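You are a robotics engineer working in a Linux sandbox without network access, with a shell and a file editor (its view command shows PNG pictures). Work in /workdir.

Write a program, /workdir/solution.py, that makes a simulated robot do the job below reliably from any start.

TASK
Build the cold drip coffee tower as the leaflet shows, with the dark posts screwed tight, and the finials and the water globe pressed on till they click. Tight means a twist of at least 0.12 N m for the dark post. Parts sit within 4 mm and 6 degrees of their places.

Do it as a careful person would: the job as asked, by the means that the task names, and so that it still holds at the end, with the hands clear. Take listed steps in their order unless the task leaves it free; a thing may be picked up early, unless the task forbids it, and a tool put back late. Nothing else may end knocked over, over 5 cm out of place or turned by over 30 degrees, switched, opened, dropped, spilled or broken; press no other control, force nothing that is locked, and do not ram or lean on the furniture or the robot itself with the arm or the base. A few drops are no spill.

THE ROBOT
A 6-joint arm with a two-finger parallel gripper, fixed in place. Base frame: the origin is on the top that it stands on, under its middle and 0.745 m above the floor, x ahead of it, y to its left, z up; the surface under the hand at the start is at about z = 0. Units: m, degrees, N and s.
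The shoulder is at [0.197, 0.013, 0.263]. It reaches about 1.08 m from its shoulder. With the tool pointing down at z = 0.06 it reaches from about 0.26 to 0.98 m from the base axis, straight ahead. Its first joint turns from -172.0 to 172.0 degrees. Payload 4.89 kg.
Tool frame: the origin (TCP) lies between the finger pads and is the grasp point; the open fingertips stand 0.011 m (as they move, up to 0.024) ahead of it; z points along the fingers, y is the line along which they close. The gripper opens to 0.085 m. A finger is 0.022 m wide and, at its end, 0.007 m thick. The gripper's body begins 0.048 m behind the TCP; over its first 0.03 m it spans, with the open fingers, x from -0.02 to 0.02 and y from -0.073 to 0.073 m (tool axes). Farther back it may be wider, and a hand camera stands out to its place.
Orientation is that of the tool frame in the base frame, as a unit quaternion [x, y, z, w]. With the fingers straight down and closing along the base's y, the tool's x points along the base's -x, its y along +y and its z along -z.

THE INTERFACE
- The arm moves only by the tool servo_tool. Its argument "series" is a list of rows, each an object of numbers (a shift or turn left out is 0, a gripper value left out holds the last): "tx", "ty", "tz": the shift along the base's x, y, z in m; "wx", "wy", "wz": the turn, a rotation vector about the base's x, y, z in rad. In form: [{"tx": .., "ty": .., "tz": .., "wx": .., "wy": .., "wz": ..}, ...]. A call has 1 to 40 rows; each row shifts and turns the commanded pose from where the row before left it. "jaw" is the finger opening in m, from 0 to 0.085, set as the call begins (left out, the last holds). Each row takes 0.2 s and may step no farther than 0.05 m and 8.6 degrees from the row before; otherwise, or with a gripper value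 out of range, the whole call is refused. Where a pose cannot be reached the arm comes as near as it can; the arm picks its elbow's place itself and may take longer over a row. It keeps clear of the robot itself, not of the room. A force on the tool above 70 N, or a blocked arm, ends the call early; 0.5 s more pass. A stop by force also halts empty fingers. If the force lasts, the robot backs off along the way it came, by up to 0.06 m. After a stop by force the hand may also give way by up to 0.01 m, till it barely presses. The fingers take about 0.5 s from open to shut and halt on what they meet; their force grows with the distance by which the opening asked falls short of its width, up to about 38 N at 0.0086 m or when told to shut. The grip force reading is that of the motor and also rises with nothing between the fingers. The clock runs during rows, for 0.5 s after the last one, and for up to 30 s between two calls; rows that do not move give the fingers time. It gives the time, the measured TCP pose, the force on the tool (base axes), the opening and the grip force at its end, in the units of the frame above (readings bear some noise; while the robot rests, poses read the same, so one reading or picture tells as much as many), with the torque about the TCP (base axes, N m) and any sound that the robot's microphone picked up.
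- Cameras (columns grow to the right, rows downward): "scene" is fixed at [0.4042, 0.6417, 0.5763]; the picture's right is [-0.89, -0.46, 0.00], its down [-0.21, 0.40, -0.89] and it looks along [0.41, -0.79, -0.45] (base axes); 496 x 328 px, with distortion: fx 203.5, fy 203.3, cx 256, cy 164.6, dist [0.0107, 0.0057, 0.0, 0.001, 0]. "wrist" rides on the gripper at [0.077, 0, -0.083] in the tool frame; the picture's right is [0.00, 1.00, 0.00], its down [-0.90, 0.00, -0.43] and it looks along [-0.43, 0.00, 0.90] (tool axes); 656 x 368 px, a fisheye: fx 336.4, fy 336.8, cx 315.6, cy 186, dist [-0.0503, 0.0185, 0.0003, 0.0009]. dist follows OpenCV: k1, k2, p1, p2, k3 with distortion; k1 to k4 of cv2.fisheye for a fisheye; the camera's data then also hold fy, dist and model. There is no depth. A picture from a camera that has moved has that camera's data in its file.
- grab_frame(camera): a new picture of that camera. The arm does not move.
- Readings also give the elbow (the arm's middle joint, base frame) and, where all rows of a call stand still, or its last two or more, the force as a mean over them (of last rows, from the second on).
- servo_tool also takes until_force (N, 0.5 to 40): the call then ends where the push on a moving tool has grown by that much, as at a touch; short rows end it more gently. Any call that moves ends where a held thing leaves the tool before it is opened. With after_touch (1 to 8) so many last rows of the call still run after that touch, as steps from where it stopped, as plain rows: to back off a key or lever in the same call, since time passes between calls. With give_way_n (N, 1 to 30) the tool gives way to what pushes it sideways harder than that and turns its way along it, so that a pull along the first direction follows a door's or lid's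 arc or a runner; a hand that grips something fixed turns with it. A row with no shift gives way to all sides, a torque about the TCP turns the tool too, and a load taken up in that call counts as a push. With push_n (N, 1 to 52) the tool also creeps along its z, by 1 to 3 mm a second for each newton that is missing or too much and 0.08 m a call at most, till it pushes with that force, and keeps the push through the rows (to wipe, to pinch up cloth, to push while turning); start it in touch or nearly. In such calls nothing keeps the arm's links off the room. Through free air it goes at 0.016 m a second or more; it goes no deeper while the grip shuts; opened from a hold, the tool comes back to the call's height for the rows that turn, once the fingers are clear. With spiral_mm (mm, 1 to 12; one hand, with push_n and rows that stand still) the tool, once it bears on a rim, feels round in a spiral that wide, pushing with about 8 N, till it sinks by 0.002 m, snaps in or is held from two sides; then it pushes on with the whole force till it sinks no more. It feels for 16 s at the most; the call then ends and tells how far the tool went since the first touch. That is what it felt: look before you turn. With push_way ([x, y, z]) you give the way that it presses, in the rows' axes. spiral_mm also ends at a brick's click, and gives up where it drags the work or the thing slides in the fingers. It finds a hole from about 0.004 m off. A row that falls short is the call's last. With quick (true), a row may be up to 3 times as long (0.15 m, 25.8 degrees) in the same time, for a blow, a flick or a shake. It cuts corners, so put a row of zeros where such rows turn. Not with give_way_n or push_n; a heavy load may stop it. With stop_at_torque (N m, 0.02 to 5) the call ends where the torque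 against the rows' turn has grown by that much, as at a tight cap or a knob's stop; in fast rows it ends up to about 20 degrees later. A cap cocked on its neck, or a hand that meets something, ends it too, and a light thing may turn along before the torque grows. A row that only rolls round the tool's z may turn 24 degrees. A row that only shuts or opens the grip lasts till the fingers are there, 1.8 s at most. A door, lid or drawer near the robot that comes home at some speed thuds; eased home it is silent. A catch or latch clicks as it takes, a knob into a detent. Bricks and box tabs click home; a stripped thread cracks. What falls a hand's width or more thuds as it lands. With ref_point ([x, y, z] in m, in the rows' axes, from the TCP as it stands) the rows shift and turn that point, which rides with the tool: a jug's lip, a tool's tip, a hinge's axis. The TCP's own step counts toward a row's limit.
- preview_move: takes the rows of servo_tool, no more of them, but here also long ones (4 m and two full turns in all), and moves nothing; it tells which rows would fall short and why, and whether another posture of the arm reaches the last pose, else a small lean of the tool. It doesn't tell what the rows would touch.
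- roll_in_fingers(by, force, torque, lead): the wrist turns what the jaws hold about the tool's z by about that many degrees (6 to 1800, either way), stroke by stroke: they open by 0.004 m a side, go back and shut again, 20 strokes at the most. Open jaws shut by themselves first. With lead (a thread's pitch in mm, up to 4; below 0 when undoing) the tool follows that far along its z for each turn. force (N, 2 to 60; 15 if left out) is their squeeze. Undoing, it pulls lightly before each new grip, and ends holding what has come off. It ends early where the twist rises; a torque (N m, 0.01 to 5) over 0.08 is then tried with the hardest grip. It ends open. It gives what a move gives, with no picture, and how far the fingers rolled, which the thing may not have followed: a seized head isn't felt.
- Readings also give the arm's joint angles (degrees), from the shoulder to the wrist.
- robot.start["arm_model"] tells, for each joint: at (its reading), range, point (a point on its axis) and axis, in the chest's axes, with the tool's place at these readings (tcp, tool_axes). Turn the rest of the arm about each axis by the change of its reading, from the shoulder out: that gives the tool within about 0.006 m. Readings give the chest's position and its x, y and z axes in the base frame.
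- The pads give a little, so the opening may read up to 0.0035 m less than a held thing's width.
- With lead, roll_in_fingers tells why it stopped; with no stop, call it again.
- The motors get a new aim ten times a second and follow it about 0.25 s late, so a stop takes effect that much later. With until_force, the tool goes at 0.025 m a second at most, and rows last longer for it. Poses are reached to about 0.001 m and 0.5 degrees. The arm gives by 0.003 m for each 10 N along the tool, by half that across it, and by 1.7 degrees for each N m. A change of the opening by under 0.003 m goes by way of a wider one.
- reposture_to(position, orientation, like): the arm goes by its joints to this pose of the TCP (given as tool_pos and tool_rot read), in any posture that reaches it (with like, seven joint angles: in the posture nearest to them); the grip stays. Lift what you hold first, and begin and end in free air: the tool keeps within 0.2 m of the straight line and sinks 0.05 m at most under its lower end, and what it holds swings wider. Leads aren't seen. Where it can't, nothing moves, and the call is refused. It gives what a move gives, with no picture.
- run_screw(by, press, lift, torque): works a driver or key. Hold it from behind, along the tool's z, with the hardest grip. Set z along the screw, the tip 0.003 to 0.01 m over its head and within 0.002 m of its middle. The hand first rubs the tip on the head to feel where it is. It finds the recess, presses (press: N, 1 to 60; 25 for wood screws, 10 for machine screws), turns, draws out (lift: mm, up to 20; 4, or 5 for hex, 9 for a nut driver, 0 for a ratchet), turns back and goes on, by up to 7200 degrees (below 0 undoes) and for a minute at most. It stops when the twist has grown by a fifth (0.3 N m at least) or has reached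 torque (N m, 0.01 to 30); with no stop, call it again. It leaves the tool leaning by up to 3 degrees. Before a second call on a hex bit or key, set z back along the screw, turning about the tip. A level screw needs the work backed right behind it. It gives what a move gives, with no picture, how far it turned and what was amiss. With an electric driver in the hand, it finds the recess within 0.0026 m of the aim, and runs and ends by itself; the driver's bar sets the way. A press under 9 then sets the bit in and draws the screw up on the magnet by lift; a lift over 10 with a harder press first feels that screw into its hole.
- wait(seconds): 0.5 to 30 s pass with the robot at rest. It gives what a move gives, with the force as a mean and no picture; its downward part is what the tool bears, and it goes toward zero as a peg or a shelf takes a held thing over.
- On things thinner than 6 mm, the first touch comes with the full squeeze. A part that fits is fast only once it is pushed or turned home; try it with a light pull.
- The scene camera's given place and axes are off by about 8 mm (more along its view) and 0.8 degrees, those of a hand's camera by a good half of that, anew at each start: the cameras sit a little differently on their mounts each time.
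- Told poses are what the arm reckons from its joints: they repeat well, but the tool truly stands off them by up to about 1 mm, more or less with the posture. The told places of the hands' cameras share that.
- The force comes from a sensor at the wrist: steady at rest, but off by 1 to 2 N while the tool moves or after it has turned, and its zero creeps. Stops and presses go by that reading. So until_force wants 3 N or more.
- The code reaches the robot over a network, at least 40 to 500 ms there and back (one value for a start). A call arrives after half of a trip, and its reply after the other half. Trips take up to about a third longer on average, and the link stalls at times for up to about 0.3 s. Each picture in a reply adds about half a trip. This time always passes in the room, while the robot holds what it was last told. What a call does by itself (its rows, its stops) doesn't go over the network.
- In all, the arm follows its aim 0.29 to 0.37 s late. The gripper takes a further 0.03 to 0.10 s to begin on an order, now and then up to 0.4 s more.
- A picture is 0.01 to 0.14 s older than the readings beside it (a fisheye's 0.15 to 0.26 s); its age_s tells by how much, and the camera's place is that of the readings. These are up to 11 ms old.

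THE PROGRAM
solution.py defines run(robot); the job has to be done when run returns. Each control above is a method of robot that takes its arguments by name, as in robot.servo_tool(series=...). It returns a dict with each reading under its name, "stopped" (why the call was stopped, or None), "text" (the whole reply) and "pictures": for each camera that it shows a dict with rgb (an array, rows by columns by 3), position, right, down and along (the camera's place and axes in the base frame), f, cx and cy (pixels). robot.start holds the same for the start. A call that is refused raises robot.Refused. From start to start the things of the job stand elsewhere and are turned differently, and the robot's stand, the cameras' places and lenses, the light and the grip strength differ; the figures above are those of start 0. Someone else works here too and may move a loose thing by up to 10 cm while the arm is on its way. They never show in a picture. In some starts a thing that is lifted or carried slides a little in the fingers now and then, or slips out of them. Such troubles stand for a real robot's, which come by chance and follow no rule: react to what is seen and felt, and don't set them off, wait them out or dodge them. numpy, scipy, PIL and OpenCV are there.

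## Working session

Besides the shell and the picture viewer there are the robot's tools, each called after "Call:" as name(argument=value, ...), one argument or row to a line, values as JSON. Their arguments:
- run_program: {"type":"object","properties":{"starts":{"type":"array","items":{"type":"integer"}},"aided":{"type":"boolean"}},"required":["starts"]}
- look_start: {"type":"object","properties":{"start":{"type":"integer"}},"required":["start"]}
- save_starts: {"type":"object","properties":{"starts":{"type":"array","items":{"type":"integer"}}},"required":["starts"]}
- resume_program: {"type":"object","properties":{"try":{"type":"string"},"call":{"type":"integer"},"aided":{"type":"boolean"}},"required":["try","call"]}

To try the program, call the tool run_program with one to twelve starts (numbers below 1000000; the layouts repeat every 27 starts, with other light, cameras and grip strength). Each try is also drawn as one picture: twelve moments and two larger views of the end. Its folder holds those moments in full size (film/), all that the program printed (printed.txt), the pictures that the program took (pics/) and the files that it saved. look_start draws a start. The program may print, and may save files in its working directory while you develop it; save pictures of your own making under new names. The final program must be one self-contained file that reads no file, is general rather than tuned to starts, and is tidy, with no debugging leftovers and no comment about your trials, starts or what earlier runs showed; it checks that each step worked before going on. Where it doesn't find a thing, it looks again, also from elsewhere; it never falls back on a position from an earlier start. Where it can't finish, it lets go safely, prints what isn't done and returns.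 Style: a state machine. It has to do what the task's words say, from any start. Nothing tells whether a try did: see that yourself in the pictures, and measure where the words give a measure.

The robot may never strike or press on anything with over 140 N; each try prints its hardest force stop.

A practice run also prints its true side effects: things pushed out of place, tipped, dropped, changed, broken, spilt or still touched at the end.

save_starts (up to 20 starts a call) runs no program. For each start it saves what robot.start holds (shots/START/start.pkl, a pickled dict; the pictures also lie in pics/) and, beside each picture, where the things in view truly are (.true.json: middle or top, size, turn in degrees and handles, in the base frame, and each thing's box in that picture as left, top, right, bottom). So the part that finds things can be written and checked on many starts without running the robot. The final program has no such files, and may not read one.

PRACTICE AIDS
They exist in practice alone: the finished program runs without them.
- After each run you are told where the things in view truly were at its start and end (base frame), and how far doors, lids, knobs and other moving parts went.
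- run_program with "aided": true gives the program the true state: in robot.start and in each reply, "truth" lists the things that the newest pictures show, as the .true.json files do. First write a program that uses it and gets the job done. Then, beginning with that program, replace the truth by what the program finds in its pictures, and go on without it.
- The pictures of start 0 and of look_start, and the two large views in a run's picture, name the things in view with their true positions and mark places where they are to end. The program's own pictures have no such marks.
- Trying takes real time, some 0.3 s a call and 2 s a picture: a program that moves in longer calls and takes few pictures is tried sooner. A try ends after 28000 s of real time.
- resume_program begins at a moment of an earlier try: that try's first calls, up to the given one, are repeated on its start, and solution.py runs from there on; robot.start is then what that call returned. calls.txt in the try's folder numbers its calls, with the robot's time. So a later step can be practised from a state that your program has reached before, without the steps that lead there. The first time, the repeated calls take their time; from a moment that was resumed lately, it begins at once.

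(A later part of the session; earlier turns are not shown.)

```bash
cd /workdir && cat src/e_arm.py src/f_job.py
```

```text
# ---------------------------------------------------------------- moving the arm

class Setback(Exception):
    """Something went wrong that calls for a fresh look; it may name a part, and a pose to keep away from."""

    def __init__(self, message, thing=None, snag=None):
        super().__init__(message)
        self.thing, self.snag = thing, snag


class Arm:
    """The robot's controls, with its last readings and the pose that it is commanded to."""

    def __init__(self, robot):
        self.robot = robot
        self.mounts = []
        self.correction = Pose()
        self.sounds = []
        self.note(robot.start)
        self.aim = self.pose

    def note(self, reply):
        """Takes in a reply's readings; returns why the call stopped early, if it did."""
        self.pose = Pose(reply['tool_pos'], Rotation.from_quat(reply['tool_rot']).as_matrix())
        self.width = reply['width']
        self.sounds += re.findall(r'\w+', str(reply.get('heard') or ''))
        return reply['stopped']

    def rest(self):
        self.note(self.robot.wait(seconds=0.5))

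    def move(self, goal, step, **options):
        """Goes straight to the goal in rows of at most that step; returns why it stopped early, if it did."""
        count = len(between(self.aim, goal, step, 7))
        row = dict(zip(('tx', 'ty', 'tz', 'wx', 'wy', 'wz'), map(float, self.aim.twist_to(goal) / count)))
        for sent in range(0, count, 39):
            rows = [row] * min(39, count - sent) + [{'tx': 0.0}] * (count - sent <= 39)
            stopped = self.note(self.robot.servo_tool(series=rows, **options))
            if stopped:
                self.rest()
                self.aim = self.pose
                return stopped
        miss = goal.twist_to(self.pose)
        self.aim = goal.twisted(0.3 * miss, goal.p)
        if np.linalg.norm(miss[:3]) > 0.006 and not options:
            self.aim = self.pose
            return 'it fell short'
        return None

    def go(self, goal, step=0.04):
        """A move through free air; if something is in its way, the tool backs off as it came."""
        start, stopped, snag = self.aim, self.move(goal, step), None
        if stopped and 'left the tool' not in stopped:
            snag = self.pose
            self.move(between(snag, start, 0.05, 15)[0], 0.02)
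        if stopped:
            raise Setback(f'a move was stopped: {stopped}', snag=snag)

    def settle(self, goal):
        """A move through free air, corrected till the tool is right over the goal."""
        for _ in range(3):
            self.go(goal, 0.015)
            if np.linalg.norm((self.pose.p - goal.p)[:2]) < 0.5 * MM:
                return
            self.aim = self.pose

    def feel(self, goal, force, step=0.002):
        """Moves till the goal or a touch of that force; returns how far above the goal it ended."""
        self.move(goal, step, until_force=force)
        return self.pose.p[2] - goal.p[2]

    def wipe(self, stroke, force):
        """Moves level by the stroke, bearing down with that force."""
        self.move(self.aim.shifted(stroke), 0.002, push_n=force, push_way=[0, 0, -1])
        self.aim = self.pose

    def set_jaw(self, opening):
        self.note(self.robot.servo_tool(series=[{'tx': 0.0}] * 3, jaw=float(min(opening, 0.085))))

    def screw(self, degrees, torque):
        """Rolls the held thing; returns whether the torque was reached, and how far the fingers rolled."""
        reply = self.robot.roll_in_fingers(by=degrees, force=30, torque=torque, lead=float(np.sign(degrees)))
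        stopped = self.note(reply)
        self.aim = self.pose
        return 'torque asked' in str(stopped), abs(reply.get('fingers rolled', 0))

    def look(self):
        """A new view; the first ten also tell where the robot reckons the camera to sit on the tool."""
        self.rest()
        picture = self.robot.grab_frame(camera='wrist')['pictures']['wrist']
        self.mounts.append(CAMERA_MOUNT.twist_to(self.pose.inverse() @ camera_pose(picture)))
        mount = CAMERA_MOUNT.twisted(np.mean(self.mounts[:10], axis=0), CAMERA_MOUNT.p)
        return View(picture, self.width, self.correction, mount)


# ---------------------------------------------------------------- the job

class State(Enum):
    SURVEY = auto()
    CALIBRATE = auto()
    CHART = auto()
    INSPECT = auto()
    CHOOSE = auto()
    APPROACH = auto()
    NUDGE = auto()
    GRASP = auto()
    CARRY = auto()
    PARK = auto()
    SET_DOWN = auto()
    AIM = auto()
    INSERT = auto()
    SCREW = auto()
    RELEASE = auto()
    CHECK = auto()
    RECOVER = auto()
    LEAVE = auto()
    DONE = auto()


def survey_poses(attempt):
    """Poses along the table; each attempt has others."""
    across, height, yaw, tilt = [(0.39, 0.37, -135, -10), (0.3, 0.37, -45, -15), (0.5, 0.33, -100, -10)][attempt % 3]
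    return [Pose(on_table(along, across) + height * UP, attitude(yaw, tilt))
            for along in (0.14, 0.29, 0.44, 0.59, 0.74)]


def calibration_poses(base):
    return [Pose(base.pose.p - polar(yaw, back) + height * UP, attitude(yaw, tilt)) for yaw, tilt, height, back in
            ((-160, 0, 0.2, 0), (-115, 22, 0.2, 0.06), (-70, 0, 0.17, -0.01), (10, 0, 0.29, 0.02), (70, 0, 0.19, 0))]


class TowerJob:
    """The state machine: each state is a method that returns the next state."""
    MOST_SETBACKS = 30
    MOST_LOOKS = 5
    TIGHT = 0.2
    # The sideways offsets at which a part is tried on its seat, with a fresh aim before each round.
    ROUNDS = [[np.zeros(3), *polar(np.arange(first, 360, step), radius * MM)]
              for radius, first, step in ((1.0, 30, 60), (1.7, 0, 40), (2.6, 15, 30))]

    def __init__(self, robot):
        self.arm = Arm(robot)
        self.world = World()
        self.lowest = 0.3
        self.views = []
        self.site = None
        self.inspected = []
        self.looks_in_vain = 0
        self.setbacks = 0
        self.transfer = None
        self.stand = None
        self.load = None
        self.round = 0
        self.may_doubt = True

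    def run(self):
        """Runs the states; a setback, a refused call or any other fault leads to recovery."""
        state = State.SURVEY
        while state is not State.DONE:
            try:
                state = getattr(self, state.name.lower())()
            except Exception as trouble:
                print(f'{state.name}: {trouble}')
                self.note(trouble)
                state = State.DONE if state is State.LEAVE else State.RECOVER
        if self.world.done < len(STEPS):
            print('Not done:', ', '.join(kind for kind, _ in STEPS[self.world.done:]))
        else:
            print('The tower is built.')

    # ---- helpers

    @property
    def part(self):
        return PARTS[self.transfer.thing.kind]

    @property
    def hopeless(self):
        return self.setbacks > self.MOST_SETBACKS or self.looks_in_vain > self.MOST_LOOKS

    @property
    def grip(self):
        return Grasp(self.load.pose.inverse(), self.transfer.grasp.width)

    def note(self, trouble):
        self.setbacks += 1
        if getattr(trouble, 'thing', None):
            self.site = trouble.thing.middle * [1, 1, 0]
            self.world.unsure.append(trouble.thing)
        if getattr(trouble, 'snag', None):
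            self.world.snags.append(trouble.snag)

    def held(self, tool):
        return self.load.at(tool @ self.load.pose)

    def body(self):
        return Body(self.world.things(), self.world.snags, self.arm.width, self.load)

    def travel(self, goal):
        route = self.body().route(self.arm.aim, goal, self.lowest)
        if route is None:
            raise Setback('there is no clear way')
        for pose in route:
            try:
                self.arm.go(pose, 0.03 if self.load else 0.04)
            finally:
                self.check_grip()

    def rise(self):
        self.arm.go(self.body().column(self.arm.aim)[:5][-1])

    def check_grip(self):
        if self.load and self.arm.width < self.transfer.grasp.width - 0.005:
            lost, self.load = self.held(self.arm.pose), None
            raise Setback(f'the {lost.kind} is not in the fingers', lost)

    def check_table(self, view):
        """Calls for a survey, once for each step, where a loose part has left its place."""
        gone = self.world.gone(view, [self.held(view.tool)] if self.load else []) if self.may_doubt else []
        if gone:
            self.may_doubt = False
            raise Setback(f'the {gone[0].kind} is no longer where it was', gone[0])

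    def sight(self, thing, view):
        """Corrects a loose part's pose by a view from close by, and returns that correction."""
        near, far = (locate(thing, [view], self.world.things(), spread) for spread in (2.5, 8))
        found = far if far.score > near.score + 0.15 else near
        if found.score < (PARTS[thing.kind].shows if self.may_doubt else Part.shows):
            self.may_doubt = False
            raise Setback(f'the {thing.kind} is not seen as it was', thing)
        thing.pose = found.motion @ thing.pose
        return found.motion

    def look_from(self, poses):
        """A view from each pose, or from above it where things are in the way."""
        views = []
        for pose in poses:
            column = [pose.shifted(rise * UP) for rise in (0, 0.03, 0.06, 0.1)]
            clear = np.flatnonzero(self.body().clearance(column, floor=self.lowest) > 0.015)
            if len(clear):
                self.travel(column[clear[0]])
                views.append(self.arm.look())
                if self.load:
                    views[-1].mask(thing_balls(self.held(views[-1].tool))[:, :3])
        return views

    def worth_a_look(self, site):
        return len(self.inspected) < 4 and all(np.linalg.norm(site - seen) > 0.06 for seen in self.inspected)

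    def not_found(self, what):
        self.looks_in_vain += 1
        print(f'Not found: {what}')
        return State.RECOVER

    # ---- states

    def survey(self):
        """Takes pictures all along the table."""
        if not self.load and self.arm.width < 0.08:
            self.arm.set_jaw(0.085)
        posts_about = any('post' in kind for kind, _ in STEPS[self.world.done:])
        self.lowest = max(self.lowest, 0.15 if posts_about else Body.CRUISE)
        self.views, self.inspected = self.look_from(survey_poses(self.looks_in_vain)), []
        return State.CHART if self.world.leaflet else State.CALIBRATE

    def calibrate(self):
        """Measures the camera's mount, and the base with its studs, from close by."""
        chart = Chart(self.views)
        leaflet = chart.leaflet()
        base = max(chart.upright('base', 1, []), key=lambda thing: thing.score, default=None)
        if leaflet is None or base is None or base.score < 0.5:
            return self.not_found('the base and the leaflet')
        self.world.others, self.lowest = [leaflet], 0.13
        close = self.look_from(calibration_poses(base))
        self.arm.correction = measure_mount(self.views + close, base)
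        for view in self.views + close:
            view.correct(self.arm.correction)
        if not self.world.find_tower(Chart(self.views + close)):
            return self.not_found('the studs of the base')
        self.world.leaflet = Chart(self.views).leaflet() or leaflet
        self.world.others = [self.world.leaflet]
        return State.CHART

    def chart(self):
        """Finds everything in the survey's pictures."""
        if not self.world.review(self.views):
            return self.not_found('the base')
        self.world.search(self.views, self.world.unsure[:], self.load, self.site)
        if self.load:
            self.lowest = 0.0
            return State.CARRY
        return State.INSPECT

    def inspect(self):
        """Looks closely at what is unsure, and for what is missing; failing that, from elsewhere."""
        missing = self.world.missing(None)
        sites = [thing.middle for thing in self.world.unsure] + [self.site] * bool(missing and self.site is not None)
        site = next(filter(self.worth_a_look, sites), None)
        if site is not None:
            self.inspected.append(site)
            views = self.look_from(self.world.close_up_poses(site, self.body(), self.lowest))
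            doubted = [thing for thing in self.world.unsure if np.linalg.norm(thing.middle - site) < 0.09]
            self.world.search(self.views + views, doubted, None, self.site)
            return State.INSPECT
        self.world.unsure = []
        if missing and self.looks_in_vain < 2:
            return self.not_found(', '.join(missing))
        if self.site is None:
            self.site = self.world.base.middle
        self.lowest = 0.0
        return State.CHOOSE

    def choose(self):
        """Settles which part is moved next, and how."""
        if self.world.done == len(STEPS) or self.hopeless:
            return State.LEAVE
        if self.world.unsure:
            return State.SURVEY
        if self.looks_in_vain > 2:
            self.world.clutter.height, self.world.snags = 0.035, []
        self.transfer = self.world.next_transfer()
        if self.transfer is None:
            return self.not_found(f'the {STEPS[self.world.done][0]}, or a way to grip it')
        self.looks_in_vain = self.round = 0
        self.setbacks += self.transfer.spot is not None
        return State.APPROACH

    def approach(self):
        """Brings the open hand above the part, and measures its place from there."""
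        thing, grasp = self.transfer.thing, self.transfer.grasp
        self.stand = self.world.pick_stand(thing, grasp, self.world.things(thing)).tool
        self.arm.set_jaw(grasp.opening)
        self.travel(self.stand.shifted(hover_height(thing.kind) * UP))
        view = self.arm.look()
        motion = self.sight(thing, view)
        self.check_table(view)
        if np.linalg.norm(motion(self.stand.p) - self.stand.p) > 0.008:
            return State.CHOOSE
        self.stand = motion @ self.stand
        return State.NUDGE if self.transfer.strokes else State.GRASP

    def nudge(self):
        """Moves a lying part a little way under the fingertips."""
        thing, above = self.transfer.thing, self.stand.shifted(0.01 * UP)
        for stroke in self.transfer.strokes:
            self.arm.settle(above)
            if self.arm.feel(self.stand.shifted(-0.005 * UP), 3) > 0.011:
                raise Setback(f'the fingers met something on their way to the {thing.kind}', thing, self.stand)
            self.arm.wipe(stroke, 4)
            self.arm.go(above.shifted(stroke), 0.003)
        thing.pose = self.transfer.spot
        self.arm.go(self.arm.aim.shifted((hover_height(thing.kind) - 0.01) * UP))
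        return State.CHECK

    def grasp(self):
        """Closes the fingers on the part, and measures how it sits in them."""
        thing, grasp = self.transfer.thing, self.transfer.grasp
        self.arm.go(self.stand.shifted((hover_height(thing.kind) - 0.012) * UP))
        if self.arm.feel(self.stand, 6, 0.005) > 0.002:
            raise Setback(f'the fingers met something on their way to the {thing.kind}', thing, self.stand)
        self.arm.set_jaw(0)
        view = self.arm.look()
        pivot = view.tool((0, 0, fingertip_advance(grasp.width)))
        spread = 2 if grasp.skew else 1
        turning = {'rz': spread} if thing.shape.symmetry or thing.lying else {}
        leaning_over = {'ry': 0.6} if 'post' in thing.kind else {}
        twists = freedoms(turn('z', view.tool.yaw), x=spread, y=spread, **turning, **leaning_over)
        guesses = [thing.at(thing.pose.twisted(np.r_[0, 0, 0, 0, 0, np.radians(angle)], pivot))
                   for angle in np.linspace(0, grasp.skew, 1 + abs(grasp.skew) // 6)]
        found, guess = max(((fit([guess], [view], twists, self.world.things(thing), pivot), guess)
                            for guess in guesses), key=lambda trial: trial[0].score)
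        if abs(self.arm.width - grasp.width) > 0.004 or found.score < World.ABSENT:
            self.arm.set_jaw(grasp.opening)
            raise Setback(f'the fingers did not close on the {thing.kind} as they should', thing, self.stand)
        self.load = thing.at(view.tool.inverse() @ found.motion @ guess.pose)
        self.world.loose.remove(thing)
        self.arm.sounds.clear()
        return State.CARRY

    def carry(self):
        """Takes the part to a little above its seat, or above its spot on the table."""
        things = self.world.things()
        if self.transfer.spot:
            stand, gap = self.world.pick_stand(self.load.at(self.transfer.spot), self.grip, things), 0
        else:
            stand, gap = self.world.seat_stand(self.world.done, self.grip, things), self.part.entry * MM
        if stand is None:
            print(f'There is no room to put the {self.load.kind} where it was to go')
            self.setbacks += 1
            return State.RECOVER if self.hopeless else State.PARK
        self.stand = stand.tool
        self.travel(self.stand.shifted((gap + World.LOOK_GAP) * UP))
        return State.SET_DOWN if self.transfer.spot else State.AIM

    def park(self):
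        """Finds a spot on the table for the held part, to grip it anew from there."""
        spot = self.world.parking(self.held(self.arm.pose), self.grip)
        if spot is None:
            raise Setback(f'there is no room for the {self.load.kind} on the table')
        self.transfer.spot = spot
        return State.CARRY

    def set_down(self):
        """Lowers the part till it bears on the table."""
        view = self.arm.look()
        self.check_table(view)
        spot = self.transfer.spot = self.stand @ self.load.pose
        self.load = follow_load(self.load, view, self.round > 0)
        self.stand = spot @ self.load.pose.inverse()
        self.arm.go(self.stand.shifted(World.LOOK_GAP * UP))
        if self.arm.feel(self.stand.shifted(-0.005 * UP), 4) > 0.02:
            raise Setback(f'something is in the way of the {self.load.kind}')
        self.check_grip()
        return State.RELEASE

    def aim(self):
        """Measures both the part and its seat in one picture."""
        view = self.arm.look()
        self.check_grip()
        self.load = follow_load(self.load, view, self.round > 0)
        seat = self.world.find_seat(view, self.held(view.tool))
        if seat is None:
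            raise Setback('the tower is not where it was')
        yaw, symmetry = self.held(view.tool).pose.yaw, self.load.shape.symmetry
        spare = wrap(yaw - seat.yaw, symmetry) if symmetry else 0
        self.stand = standing(seat.p, yaw - spare) @ self.load.pose.inverse()
        return State.INSERT

    def insert(self):
        """Tries the part gently on its seat and round it, till it goes down all the way or clicks."""
        entry, clicks = self.part.entry * MM, self.part.joint == 'clicks'
        for offset in self.ROUNDS[self.round]:
            home = self.stand.shifted(offset)
            self.arm.settle(home.shifted((entry + 0.003) * UP))
            short = self.arm.feel(home.shifted(-0.005 * UP), 5) - 0.005
            if -0.003 < short < entry - 0.0025 and (short > 0.0015 or clicks):
                short = self.arm.feel(home.shifted(-0.012 * UP), 18 if clicks else 10) - 0.012
            self.check_grip()
            if ('snap' in self.arm.sounds) if clicks else (abs(short) < 0.003):
                return State.SCREW if self.part.joint == 'screws' else State.RELEASE
            self.arm.go(home.shifted((entry + 0.003) * UP), 0.01)
            if short < 0:
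                break
        self.arm.go(self.stand.shifted((entry + World.LOOK_GAP) * UP), 0.01)
        self.round += 1
        if self.round < len(self.ROUNDS):
            return State.AIM
        print(f'The {self.load.kind} does not go in')
        self.setbacks += 3
        return State.PARK

    def screw(self):
        """Turns the post till it is tight; one that jams early is undone and set on anew."""
        load, self.load, turned = self.load, None, 0
        for _ in range(3):
            tight, rolled = self.arm.screw(1800, self.TIGHT)
            turned += rolled
            if tight and turned > 540:
                return State.RELEASE
            if tight:
                self.arm.screw(-turned - 360, 2 * self.TIGHT)
                break
        self.arm.set_jaw(0)
        self.load = load
        raise Setback('the post does not get tight as it should')

    def release(self):
        """Opens the fingers a little, and draws them off upward."""
        thing = self.transfer.thing
        if self.load:
            thing.pose, self.load = self.held(self.arm.pose).pose, None
            self.arm.set_jaw(self.arm.width + (0.006 if thing.kind == 'filter' else 0.012))
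        if self.transfer.spot:
            thing.pose = self.transfer.spot.shifted((thing.pose.p - self.transfer.spot.p) * [1, 1, 0])
            self.world.loose.append(thing)
        else:
            self.world.done += 1
            self.may_doubt, self.world.snags = True, []
        self.arm.go(self.arm.aim.shifted(0.02 * UP), 0.008)
        self.arm.go(self.arm.aim.shifted((hover_height(thing.kind) - 0.02) * UP), 0.02)
        return State.CHECK

    def check(self):
        """Looks whether the part has stayed where it was put."""
        thing, view = self.transfer.thing, self.arm.look()
        if self.transfer.spot:
            self.sight(thing, view)
        elif not (self.world.follow_tower([view]) and self.world.top_shows([view])):
            seat = self.world.seat(self.world.done - 1)
            views = self.look_from(self.world.close_up_poses(seat.middle, self.body(), self.lowest))
            if not self.world.follow_tower(views, 3):
                raise Setback('the tower is not where it was')
            if not self.world.top_shows(views):
                self.world.done -= 1
                raise Setback(f'the {thing.kind} is not in its seat', seat)
        self.check_table(view)
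        return State.CHOOSE

    def recover(self):
        """Backs off upward, to look afresh or else to give up with an empty hand."""
        if self.setbacks > self.MOST_SETBACKS + 5:
            return State.LEAVE
        self.check_grip()
        self.rise()
        if not self.hopeless:
            return State.SURVEY
        return State.PARK if self.load else State.LEAVE

    def leave(self):
        """Takes the hand clear; what it still holds is first lowered onto whatever is below."""
        if self.load:
            self.arm.feel(self.arm.aim.shifted(-self.held(self.arm.aim).pose.p[2] * UP), 4, 0.005)
            self.arm.set_jaw(self.arm.width + 0.012)
            self.load = None
        self.rise()
        return State.DONE


def run(robot):
    TowerJob(robot).run()
```

```bash
cd /workdir && sed -n 283,400p src/d_planning.py
```

```text
def grasps(thing, purpose):
    """The ways to hold a part in order to 'mount' it, or to 'stand' or 'lay' it elsewhere; the best first."""
    found = lying_grasps(thing, purpose) if thing.lying else upright_grasps(thing.kind, purpose == 'mount')
    return sorted(found, key=lambda grasp: grasp.cost)


@dataclass
class Stand:
    """A pose of the tool at a part, and how good it is."""
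    tool: Pose
    merit: float


def best_stand(part, grasp, body, rise, touching=()):
    """The best turn of a grasp round a part, with room to come and go from that far above; or None."""
    turns = [0] if part.lying or not grasp.width else np.arange(0, 360, part.shape.symmetry or 10)
    tools = [part.pose @ standing((0, 0, 0), angle) @ grasp.hand for angle in turns]
    room = body.clearance(tools + [tool.shifted(rise * UP) for tool in tools], touching).reshape(2, -1).min(0)
    roll = posture(np.array([tool.p for tool in tools]), np.array([tool.R for tool in tools]))[1]
    merits = 80 * np.minimum(room, 0.007) + 15 * np.minimum(room, 0.03) - 0.4 * np.abs(roll) / 180
    merits[room < 0] = -np.inf
    return Stand(tools[merits.argmax()], merits.max()) if room.max() >= 0 else None


def hover_height(kind):
    """How far above its grasp the open hand is clear of a part, and sees it well."""
    return max(SHAPES[kind].height - PARTS[kind].low * MM + 0.022, 0.05)


@dataclass
class Transfer:
    """A part, how to grip it, and the spot where it is to go (None: the tower); or the strokes that nudge it there."""
    thing: Thing
    grasp: Grasp
    merit: float
    spot: Pose = None
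    strokes: tuple = ()


class World:
    """What is known of the table: the base and the steps done on it, loose parts, and other things."""
    LOOK_GAP = 0.022
    ABSENT = 0.25

    def __init__(self):
        self.leaflet = None
        self.base = None
        self.done = 0
        self.loose = []
        self.unsure = []
        self.snags = []
        self.others = []
        self.ground = None
        self.clutter = None
        self.first_clutter = None

    def seat(self, step):
        kind, pose = STEPS[step]
        return Thing(kind, self.base.pose @ pose)

    def tower(self, steps=None):
        if self.base is None:
            return []
        built = [self.seat(step) for step in range(self.done if steps is None else steps)]
        built = [thing.at(thing.pose.shifted(-THREAD_DEPTH * UP)) if thing.kind == 'dark post' else thing
                 for thing in built]
        return [self.base, Thing('studs', self.base.pose), *built]

    def things(self, but=None):
        return [thing for thing in self.tower() + self.loose + self.others if thing is not but]

    def things_at(self, step, but):
        """The things that will be about when that step is due."""
        later = {kind for kind, _ in STEPS[step:]}
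        return (self.tower(step) + self.others
                + [thing for thing in self.loose if thing.kind in later and thing is not but])

    def follow_tower(self, views, spread=2):
        """Corrects the base's pose by the tower's solid parts; returns whether they showed there."""
        tower = self.tower()
        found = fit([thing for thing in tower if not thing.shape.clear], views,
                    freedoms(x=spread, y=spread, rz=spread), tower + self.loose, self.base.pose.p)
        if found.score > 0.35:
            self.base.pose = found.motion @ self.base.pose
        return found.score > 0.35

    def find_seat(self, view, held):
        """The pose of the seat that is due, by the parts it lies on; None if the tower isn't there."""
        self.loose.append(held)
        shown = self.follow_tower([view])
        self.loose.remove(held)
        seat, things = self.seat(self.done), self.tower() + [held]
        mates = [thing for thing in things if thing.kind == PARTS[seat.kind].mate]
        mates = [mate for mate in mates if mate.distance(seat.pose.p) < 0.003] or mates
        twists = freedoms(x=0.7, y=0.7, **({'rz': 0.7} if len(mates) > 1 or mates[0].shape.symmetry else {}))
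        return fit(mates, [view], twists, things, seat.pose.p).motion @ seat.pose if shown else None

    def find_tower(self, chart):
        """Looks for the tower all over the table, at every turn; returns whether it showed."""
        base = max(chart.upright('base', 1, []), key=lambda thing: thing.score, default=None)
        if base is None or base.score < 0.55:
            return False
        trials = []
        for yaw in range(0, 360 if self.done else 120, 8):
            self.base = base.at(standing(base.pose.p, yaw))
            tower = self.tower()
            marks = [thing for thing in tower if thing.kind in ('studs', 'dark post', 'pale post', 'finial')]
            found = fit(marks, chart.views, freedoms(x=0.5, y=0.5, rz=2), tower, base.pose.p)
            trials.append((found.score, found.motion @ self.base.pose))
        score, self.base.pose = max(trials, key=lambda trial: trial[0])
        return score > 0.3

    def follow_rack(self):
        """Corrects the rack's place by the posts on its pegs, which show better than its edges."""
        for rack in [thing for thing in self.others if thing.kind == 'rack']:
            offsets = [post.pose.p - peg for post in self.loose for peg in pegs_of(rack)
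                       if np.linalg.norm(post.pose.p - peg) < 0.008]
            if len(offsets) > 2:
```

```bash
cd /workdir && cat src/a_geometry.py
```

```text
"""Builds the cold drip coffee tower with a six-joint arm and its wrist camera."""
import itertools
import re
from dataclasses import dataclass
from enum import Enum, auto

import cv2
import numpy as np
from scipy.optimize import least_squares
from scipy.sparse.csgraph import dijkstra
from scipy.spatial.transform import Rotation

MM = 0.001
UP = np.array([0.0, 0.0, 1.0])


# ---------------------------------------------------------------- geometry

def polar(degrees, length=1.0):
    """The level vector (or vectors) of that heading and length."""
    angle = np.radians(degrees)
    return np.stack([length * np.cos(angle), length * np.sin(angle), 0 * angle * length], -1)


def heading(vector):
    return np.degrees(np.arctan2(vector[..., 1], vector[..., 0]))


def wrap(degrees, period=360.0):
    return (degrees + period / 2) % period - period / 2


def unit(vector):
    return vector / (np.linalg.norm(vector, axis=-1, keepdims=True) + 1e-12)


def turn(axes, degrees):
    return Rotation.from_euler(axes, degrees, degrees=True).as_matrix()


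class Pose:
    """A place p and a rotation matrix R."""

    def __init__(self, p=(0, 0, 0), R=np.eye(3)):
        self.p = np.array(p, float)
        self.R = R

    def __matmul__(self, other):
        return Pose(self(other.p), self.R @ other.R)

    def __call__(self, points):
        return np.asarray(points) @ self.R.T + self.p

    def local(self, points):
        return (np.asarray(points) - self.p) @ self.R

    def inverse(self):
        return Pose(-self.p @ self.R, self.R.T)

    def shifted(self, shift):
        return Pose(self.p + shift, self.R)

    def twisted(self, twist, pivot):
        """Shifted by twist[:3] and turned by twist[3:] about the pivot."""
        R = Rotation.from_rotvec(twist[3:]).as_matrix()
        return Pose(pivot + R @ (self.p - pivot) + twist[:3], R @ self.R)

    def twist_to(self, goal):
        return np.r_[goal.p - self.p, Rotation.from_matrix(goal.R @ self.R.T).as_rotvec()]

    @property
    def yaw(self):
        return wrap(heading(self.R[:, 1]) - 90)

    @property
    def lean(self):
        return np.degrees(np.arccos(np.clip(self.R[2, 2], -1, 1)))


def standing(place, yaw=0.0):
    return Pose(place, turn('z', yaw))


def leaning(place, yaw, lean):
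    """A pose whose z leans from the vertical toward that heading, and whose y stays level."""
    return Pose(place, turn('ZY', [yaw, lean]))


def ray_hits(points, eye, cylinders):
    """Which points are hidden from the eye by upright cylinders (x, y, radius, bottom, top)."""
    x, y, radius, bottom, top = (column[:, None] for column in np.asarray(cylinders).T)
    way = eye - points + 1e-9
    dx, dy = points[:, 0] - x, points[:, 1] - y
    square = way[:, 0] ** 2 + way[:, 1] ** 2
    middle = -(dx * way[:, 0] + dy * way[:, 1]) / square
    spread = middle ** 2 - (dx ** 2 + dy ** 2 - radius ** 2) / square
    half = np.sqrt(np.maximum(spread, 0))
    low, high = (bottom - points[:, 2]) / way[:, 2], (top - points[:, 2]) / way[:, 2]
    enter = np.maximum(np.maximum(middle - half, np.minimum(low, high)), 0)
    leave = np.minimum(np.minimum(middle + half, np.maximum(low, high)), 1)
    return (leave > enter).any(0)


# ---------------------------------------------------------------- shapes
# An edge sample is a row of: point, tangent, the normals of the two faces that meet there, and
# whether the edge shows even where it is not on the outline. Sizes are given in mm.

def edge_rows(points, tangents, normal_a, normal_b, shows):
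    columns = np.broadcast_arrays(points * MM, tangents, normal_a, normal_b)
    rows = np.concatenate(columns, -1).reshape(-1, 12)
    return np.c_[rows, np.full(len(rows), shows)]


def round_of(radius):
    """Outward and tangent directions at even steps round a circle."""
    angles = np.linspace(0, 360, int(np.clip(4 * radius, 20, 180)), endpoint=False)
    return polar(angles), polar(angles + 90)


def rim(radius, height, at=(0, 0, 0), facing=UP):
    """A circle that shows on a surface: a crease, a lip or a change of colour."""
    out, along = round_of(radius)
    return edge_rows(radius * out + height * UP + at, along, facing, facing, True)


def turned(profile, at=(0, 0, 0)):
    """Edge samples of a solid of revolution; the profile holds (radius, height), from below."""
    corners = np.array([(0, profile[0][1]), *profile, (0, profile[-1][1])], float)
    steps = np.diff(corners, axis=0)
    normals = unit(steps[:, ::-1] * [1, -1])
    rows = []
    for (radius, height), before, after in zip(corners[1:-1], normals, normals[1:]):
        if before[0] * after[1] - before[1] * after[0] > 0:
            out, along = round_of(radius)
            rows.append(edge_rows(radius * out + height * UP + at, along,
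                                  before[0] * out + before[1] * UP,
                                  after[0] * out + after[1] * UP, False))
    angles = np.arange(0.0, 360, 5)
    for start, step, normal in zip(corners, steps, normals):
        count = int(abs(step[1]) / 1.5)
        for radius, height in start + np.outer((np.arange(count) + 0.5) / max(count, 1), step):
            rows.append(edge_rows(polar(angles, radius) + height * UP + at,
                                  unit(polar(angles, step[0]) + step[1] * UP),
                                  polar(angles - 2.5, normal[0]) + normal[1] * UP,
                                  polar(angles + 2.5, normal[0]) + normal[1] * UP, False))
    return np.vstack(rows)


def slab(outline, thickness):
    """Edge samples of a flat plate; the outline runs anticlockwise in short steps."""
    along = unit(np.roll(outline, -1, 0) - np.roll(outline, 1, 0))
    out = np.cross(along, UP)
    return np.vstack([edge_rows(outline + thickness * UP, along, UP, out, False),
                      edge_rows(outline, along, out, -UP, False)])


class Shape:
    """Edges to see a thing by, a hull of cylinders to keep clear of, and its profile."""

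    def __init__(self, hull, profile=None, edges=(), clear=False, symmetry=0):
        self.hull = np.array(hull, float) * MM
        self.edges = np.vstack([*edges, *([turned(profile)] if profile else [])])
        self.clear = clear
        self.symmetry = symmetry
        self.height = self.hull[:, 4].max()
        self.radius = (np.hypot(*self.hull[:, :2].T) + self.hull[:, 2]).max()
        self.core = [np.array([0, 0, min(r0, r1) - 0.5, z0 + 0.2, z1 - 0.2]) * MM
                     for (r0, z0), (r1, z1) in zip(profile or [], (profile or [])[1:])
                     if z1 - z0 > 0.5 and min(r0, r1) > 1]

    def contour(self, eye):
        """The points and tangents of the edges that show from the eye (all in own axes)."""
        sight = eye - self.edges[:, :3]
        a = np.einsum('ij,ij->i', sight, self.edges[:, 6:9]) > 0
        b = np.einsum('ij,ij->i', sight, self.edges[:, 9:12]) > 0
        marked = self.edges[:, 12] > 0
        seen = self.edges[(a != b) | marked & (a | self.clear)]
        if self.core:
            seen = seen[~ray_hits(seen[:, :3], eye, self.core) | (seen[:, 12] > 0) & self.clear]
        return seen[:, :3], seen[:, 3:6]


def stack(*layers):
    """A hull of coaxial cylinders from (radius, top) pairs."""
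    bottoms = [0] + [top for _, top in layers]
    return [(0, 0, radius, bottom, top) for (radius, top), bottom in zip(layers, bottoms)]


POST_CIRCLE = 64
THREAD_DEPTH = 4 * MM
CORNERS = (0.0, 120.0, 240.0)
PEGS = list(itertools.product((-60, 0, 60), (-30, 30)))


def three_armed_plate(hole):
    hub, half = 33.5, 12.8
    side = np.c_[np.arange(np.sqrt(hub ** 2 - half ** 2), POST_CIRCLE, 1.5)] * [1, 0, 0]
    root = np.degrees(np.arcsin(half / hub))
    arm = np.vstack([side - [0, half, 0],
                     polar(np.linspace(-90, 90, 27), half) + [POST_CIRCLE, 0, 0],
                     side[::-1] + [0, half, 0],
                     polar(np.linspace(root, 120 - root, 30)[1:-1], hub)])
    outline = np.vstack([arm @ turn('z', corner).T for corner in CORNERS])
    holes = [rim(4.6, 10, polar(corner, POST_CIRCLE)) for corner in CORNERS]
    hull = [(*polar(corner, reach)[:2], half + 1, 0, 10)
            for corner in CORNERS for reach in (38, 51, POST_CIRCLE)]
    return Shape(hull + stack((hub, 10)), edges=[slab(outline, 10), rim(hole, 10), *holes],
                 symmetry=120)


def traced(corners):
    """Points all round a polygon."""
    return np.vstack([np.linspace(a, b, 50, endpoint=False) for a, b in zip(corners, np.roll(corners, -1, 0))])


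def post_rack(length=167, width=106):
    corners = np.array([(-1, -1, 0), (1, -1, 0), (1, 1, 0), (-1, 1, 0)]) * [length / 2, width / 2, 0]
    hull = [(x, 0, 53, 0, 20) for x in (-30, 0, 30)]
    hull += [(x, y, radius, 0, top) for x, y in PEGS for radius, top in ((26, 20), (4, 36))]
    hull += [(x, y, 9, 0, 20) for x, y, _ in corners - 7 * np.sign(corners)]
    return Shape(hull, edges=[slab(traced(corners), 20)], symmetry=180)


def pegs_of(rack):
    """Where the feet of the posts stand on a rack."""
    return rack.pose([(x * MM, y * MM, 0.02) for x, y in PEGS])


def leaflet_board():
    """The outline of the leaflet's face, which leans back by 30 degrees."""
    corners = np.array([(-2.7, -210, 4.6), (-2.7, 210, 4.6), (-153, 210, 265.5), (-153, -210, 265.5)])
    outline = traced(corners)
    along, facing = unit(np.roll(outline, -1, 0) - outline), turn('y', 60) @ UP
    return Shape(stack((260, 266)), edges=[edge_rows(outline, along, facing, facing, True)])


def base_studs():
    spots = [polar(corner, POST_CIRCLE) for corner in CORNERS]
    return Shape([(x, y, 3, 24, 35) for x, y, _ in spots],
                 edges=[turned([(2.6, 24), (2.6, 33), (2, 35)], spot) for spot in spots], symmetry=120)


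SHAPES = {
    'base': Shape(stack((88, 24), (41, 27)), [(85.5, 0), (88, 6.5), (88, 20), (84, 24)],
                  [rim(38.2, 26.8), rim(41.2, 28.8)]),
    'studs': base_studs(),
    'rack': post_rack(),
    'board': leaflet_board(),
    'pedestal': Shape(stack((90, 330)), [(90, 0), (90, 330)]),
    'block': Shape(stack((26, 34)), [(26, 0), (26, 33.5)], [rim(8.2, 33.5)]),
    'dark post': Shape(stack((11.5, 92), (4, 118)),
                       [(11.2, 0), (11.1, 18), (10.2, 24), (11, 48), (10.1, 76), (11.1, 82), (11.1, 92),
                        (4, 92), (4, 117), (3.3, 118)]),
    'pale post': Shape(stack((9.5, 104), (4, 124)),
                       [(9.1, 0), (9.1, 20), (8.4, 26), (9.1, 52), (8.3, 88), (9.2, 94), (9.2, 104),
                        (4, 104), (4, 123), (3.3, 124)]),
    'carafe': Shape(stack((37, 52), (24, 82)),
                    [(34.8, 0), (36.8, 4), (36.8, 39), (21, 60), (22.7, 60), (22.7, 74.5), (22.5, 82)],
                    [rim(22.7, 74.5), rim(22.5, 82)], clear=True),
    'ring plate': three_armed_plate(18.7),
    'glass': Shape(stack((26, 70)), [(18, 0), (18, 8), (26.2, 8), (26, 70)], [rim(26, 70)], clear=True),
    'filter': Shape(stack((22, 5), (5, 49)),
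                    [(22, 4), (22, 4.8), (2.5, 4.8), (2.5, 35.2), (4.8, 35.2), (4.8, 46.5), (2.5, 49)]),
    'dish': Shape(stack((27, 17)), edges=[rim(27.2, 16.8), rim(20.8, 16.8)]),
    'valve plate': three_armed_plate(8),
    'finial': Shape(stack((9, 25)), [(8.8, 0), (8.8, 12.8), (7.4, 18), (4.5, 22), (1, 25)]),
    'valve': Shape(stack((7.5, 29), (14, 39), (8, 52)),
                   [(1.5, 0), (4.5, 9), (4.7, 12), (7.1, 16), (7.1, 30), (13.7, 30), (13.7, 39), (7.5, 39),
                    (8.5, 44), (6.5, 52)]),
    'globe': Shape(stack((20, 13), (42, 62), (26, 79)),
                   [(20, 0), (20, 13.2), (35, 22), (41.3, 37), (40, 48.2), (26, 62.5), (26.4, 79)],
                   [rim(26.4, 79)], clear=True),
    'lid': Shape(stack((28, 14), (9, 31)),
                 [(21, 0), (21, 6.7), (28, 6.7), (28, 9), (4.7, 14), (4.7, 20.5), (8.7, 20.5), (8.7, 27),
                  (6.2, 31)]),
}


@dataclass(eq=False)
class Thing:
    kind: str
    pose: Pose
    score: float = 1.0

    @property
    def shape(self):
        return SHAPES[self.kind]

    @property
    def middle(self):
        return self.pose(UP * self.shape.height / 2)

    @property
    def top(self):
        return self.pose(UP * self.shape.height)

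    @property
    def extent(self):
        return np.hypot(self.shape.radius, self.shape.height / 2)

    @property
    def lying(self):
        return self.pose.lean > 1

    def at(self, pose):
        return Thing(self.kind, pose)

    def distance(self, points):
        """The signed distance of points from the hull."""
        local = self.pose.local(points)[..., None, :]
        x, y, radius, bottom, top = self.shape.hull.T
        across = np.hypot(local[..., 0] - x, local[..., 1] - y) - radius
        along = np.maximum(bottom - local[..., 2], local[..., 2] - top)
        outside = np.hypot(np.maximum(across, 0), np.maximum(along, 0))
        return (outside + np.minimum(np.maximum(across, along), 0)).min(-1)


def box_distance(points, low, high):
    """The signed distance of points from the box between two corners."""
    beyond = np.maximum(low - points, points - high)
    return np.linalg.norm(np.maximum(beyond, 0), axis=-1) + np.minimum(beyond.max(-1), 0)


class Leaflet:
    """The leaflet on its prop, and the room's pillar, which stands somewhere behind it.

    Its pose is the middle of its front foot, with x to the front.
    """
    kind, extent = 'leaflet', 0.7
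    HALF_WIDTH, HEIGHT, SETBACK = 0.21, 0.2655, 0.153

    def __init__(self, pose):
        self.pose = pose
        self.middle = pose((-0.2, 0, 0.4))

    def distance(self, points):
        local = self.pose.local(points)
        x, y, z = np.moveaxis(local, -1, 0)
        slope = np.arctan2(self.HEIGHT, self.SETBACK)
        faces = (np.abs(x + self.SETBACK) - self.SETBACK) * np.sin(slope) + z * np.cos(slope)
        tent = np.max([faces, np.abs(y) - self.HALF_WIDTH, z - self.HEIGHT], axis=0) - 0.002
        return np.minimum(tent, box_distance(local, (-0.33, -0.13, 0), (-0.22, 0.13, 1.2)))


class Mounting:
    """The robot's own mounting plate, and the mast on it, from which the arm keeps well away."""
    middle, extent = np.array([0, -0.05, 0.4]), 0.6

    def distance(self, points):
        return np.minimum(box_distance(points, (-0.11, -0.21, 0), (0.157, 0.137, 0.1)),
                          box_distance(points, (-0.15, -0.23, 0), (-0.03, -0.11, 1.2)))
```

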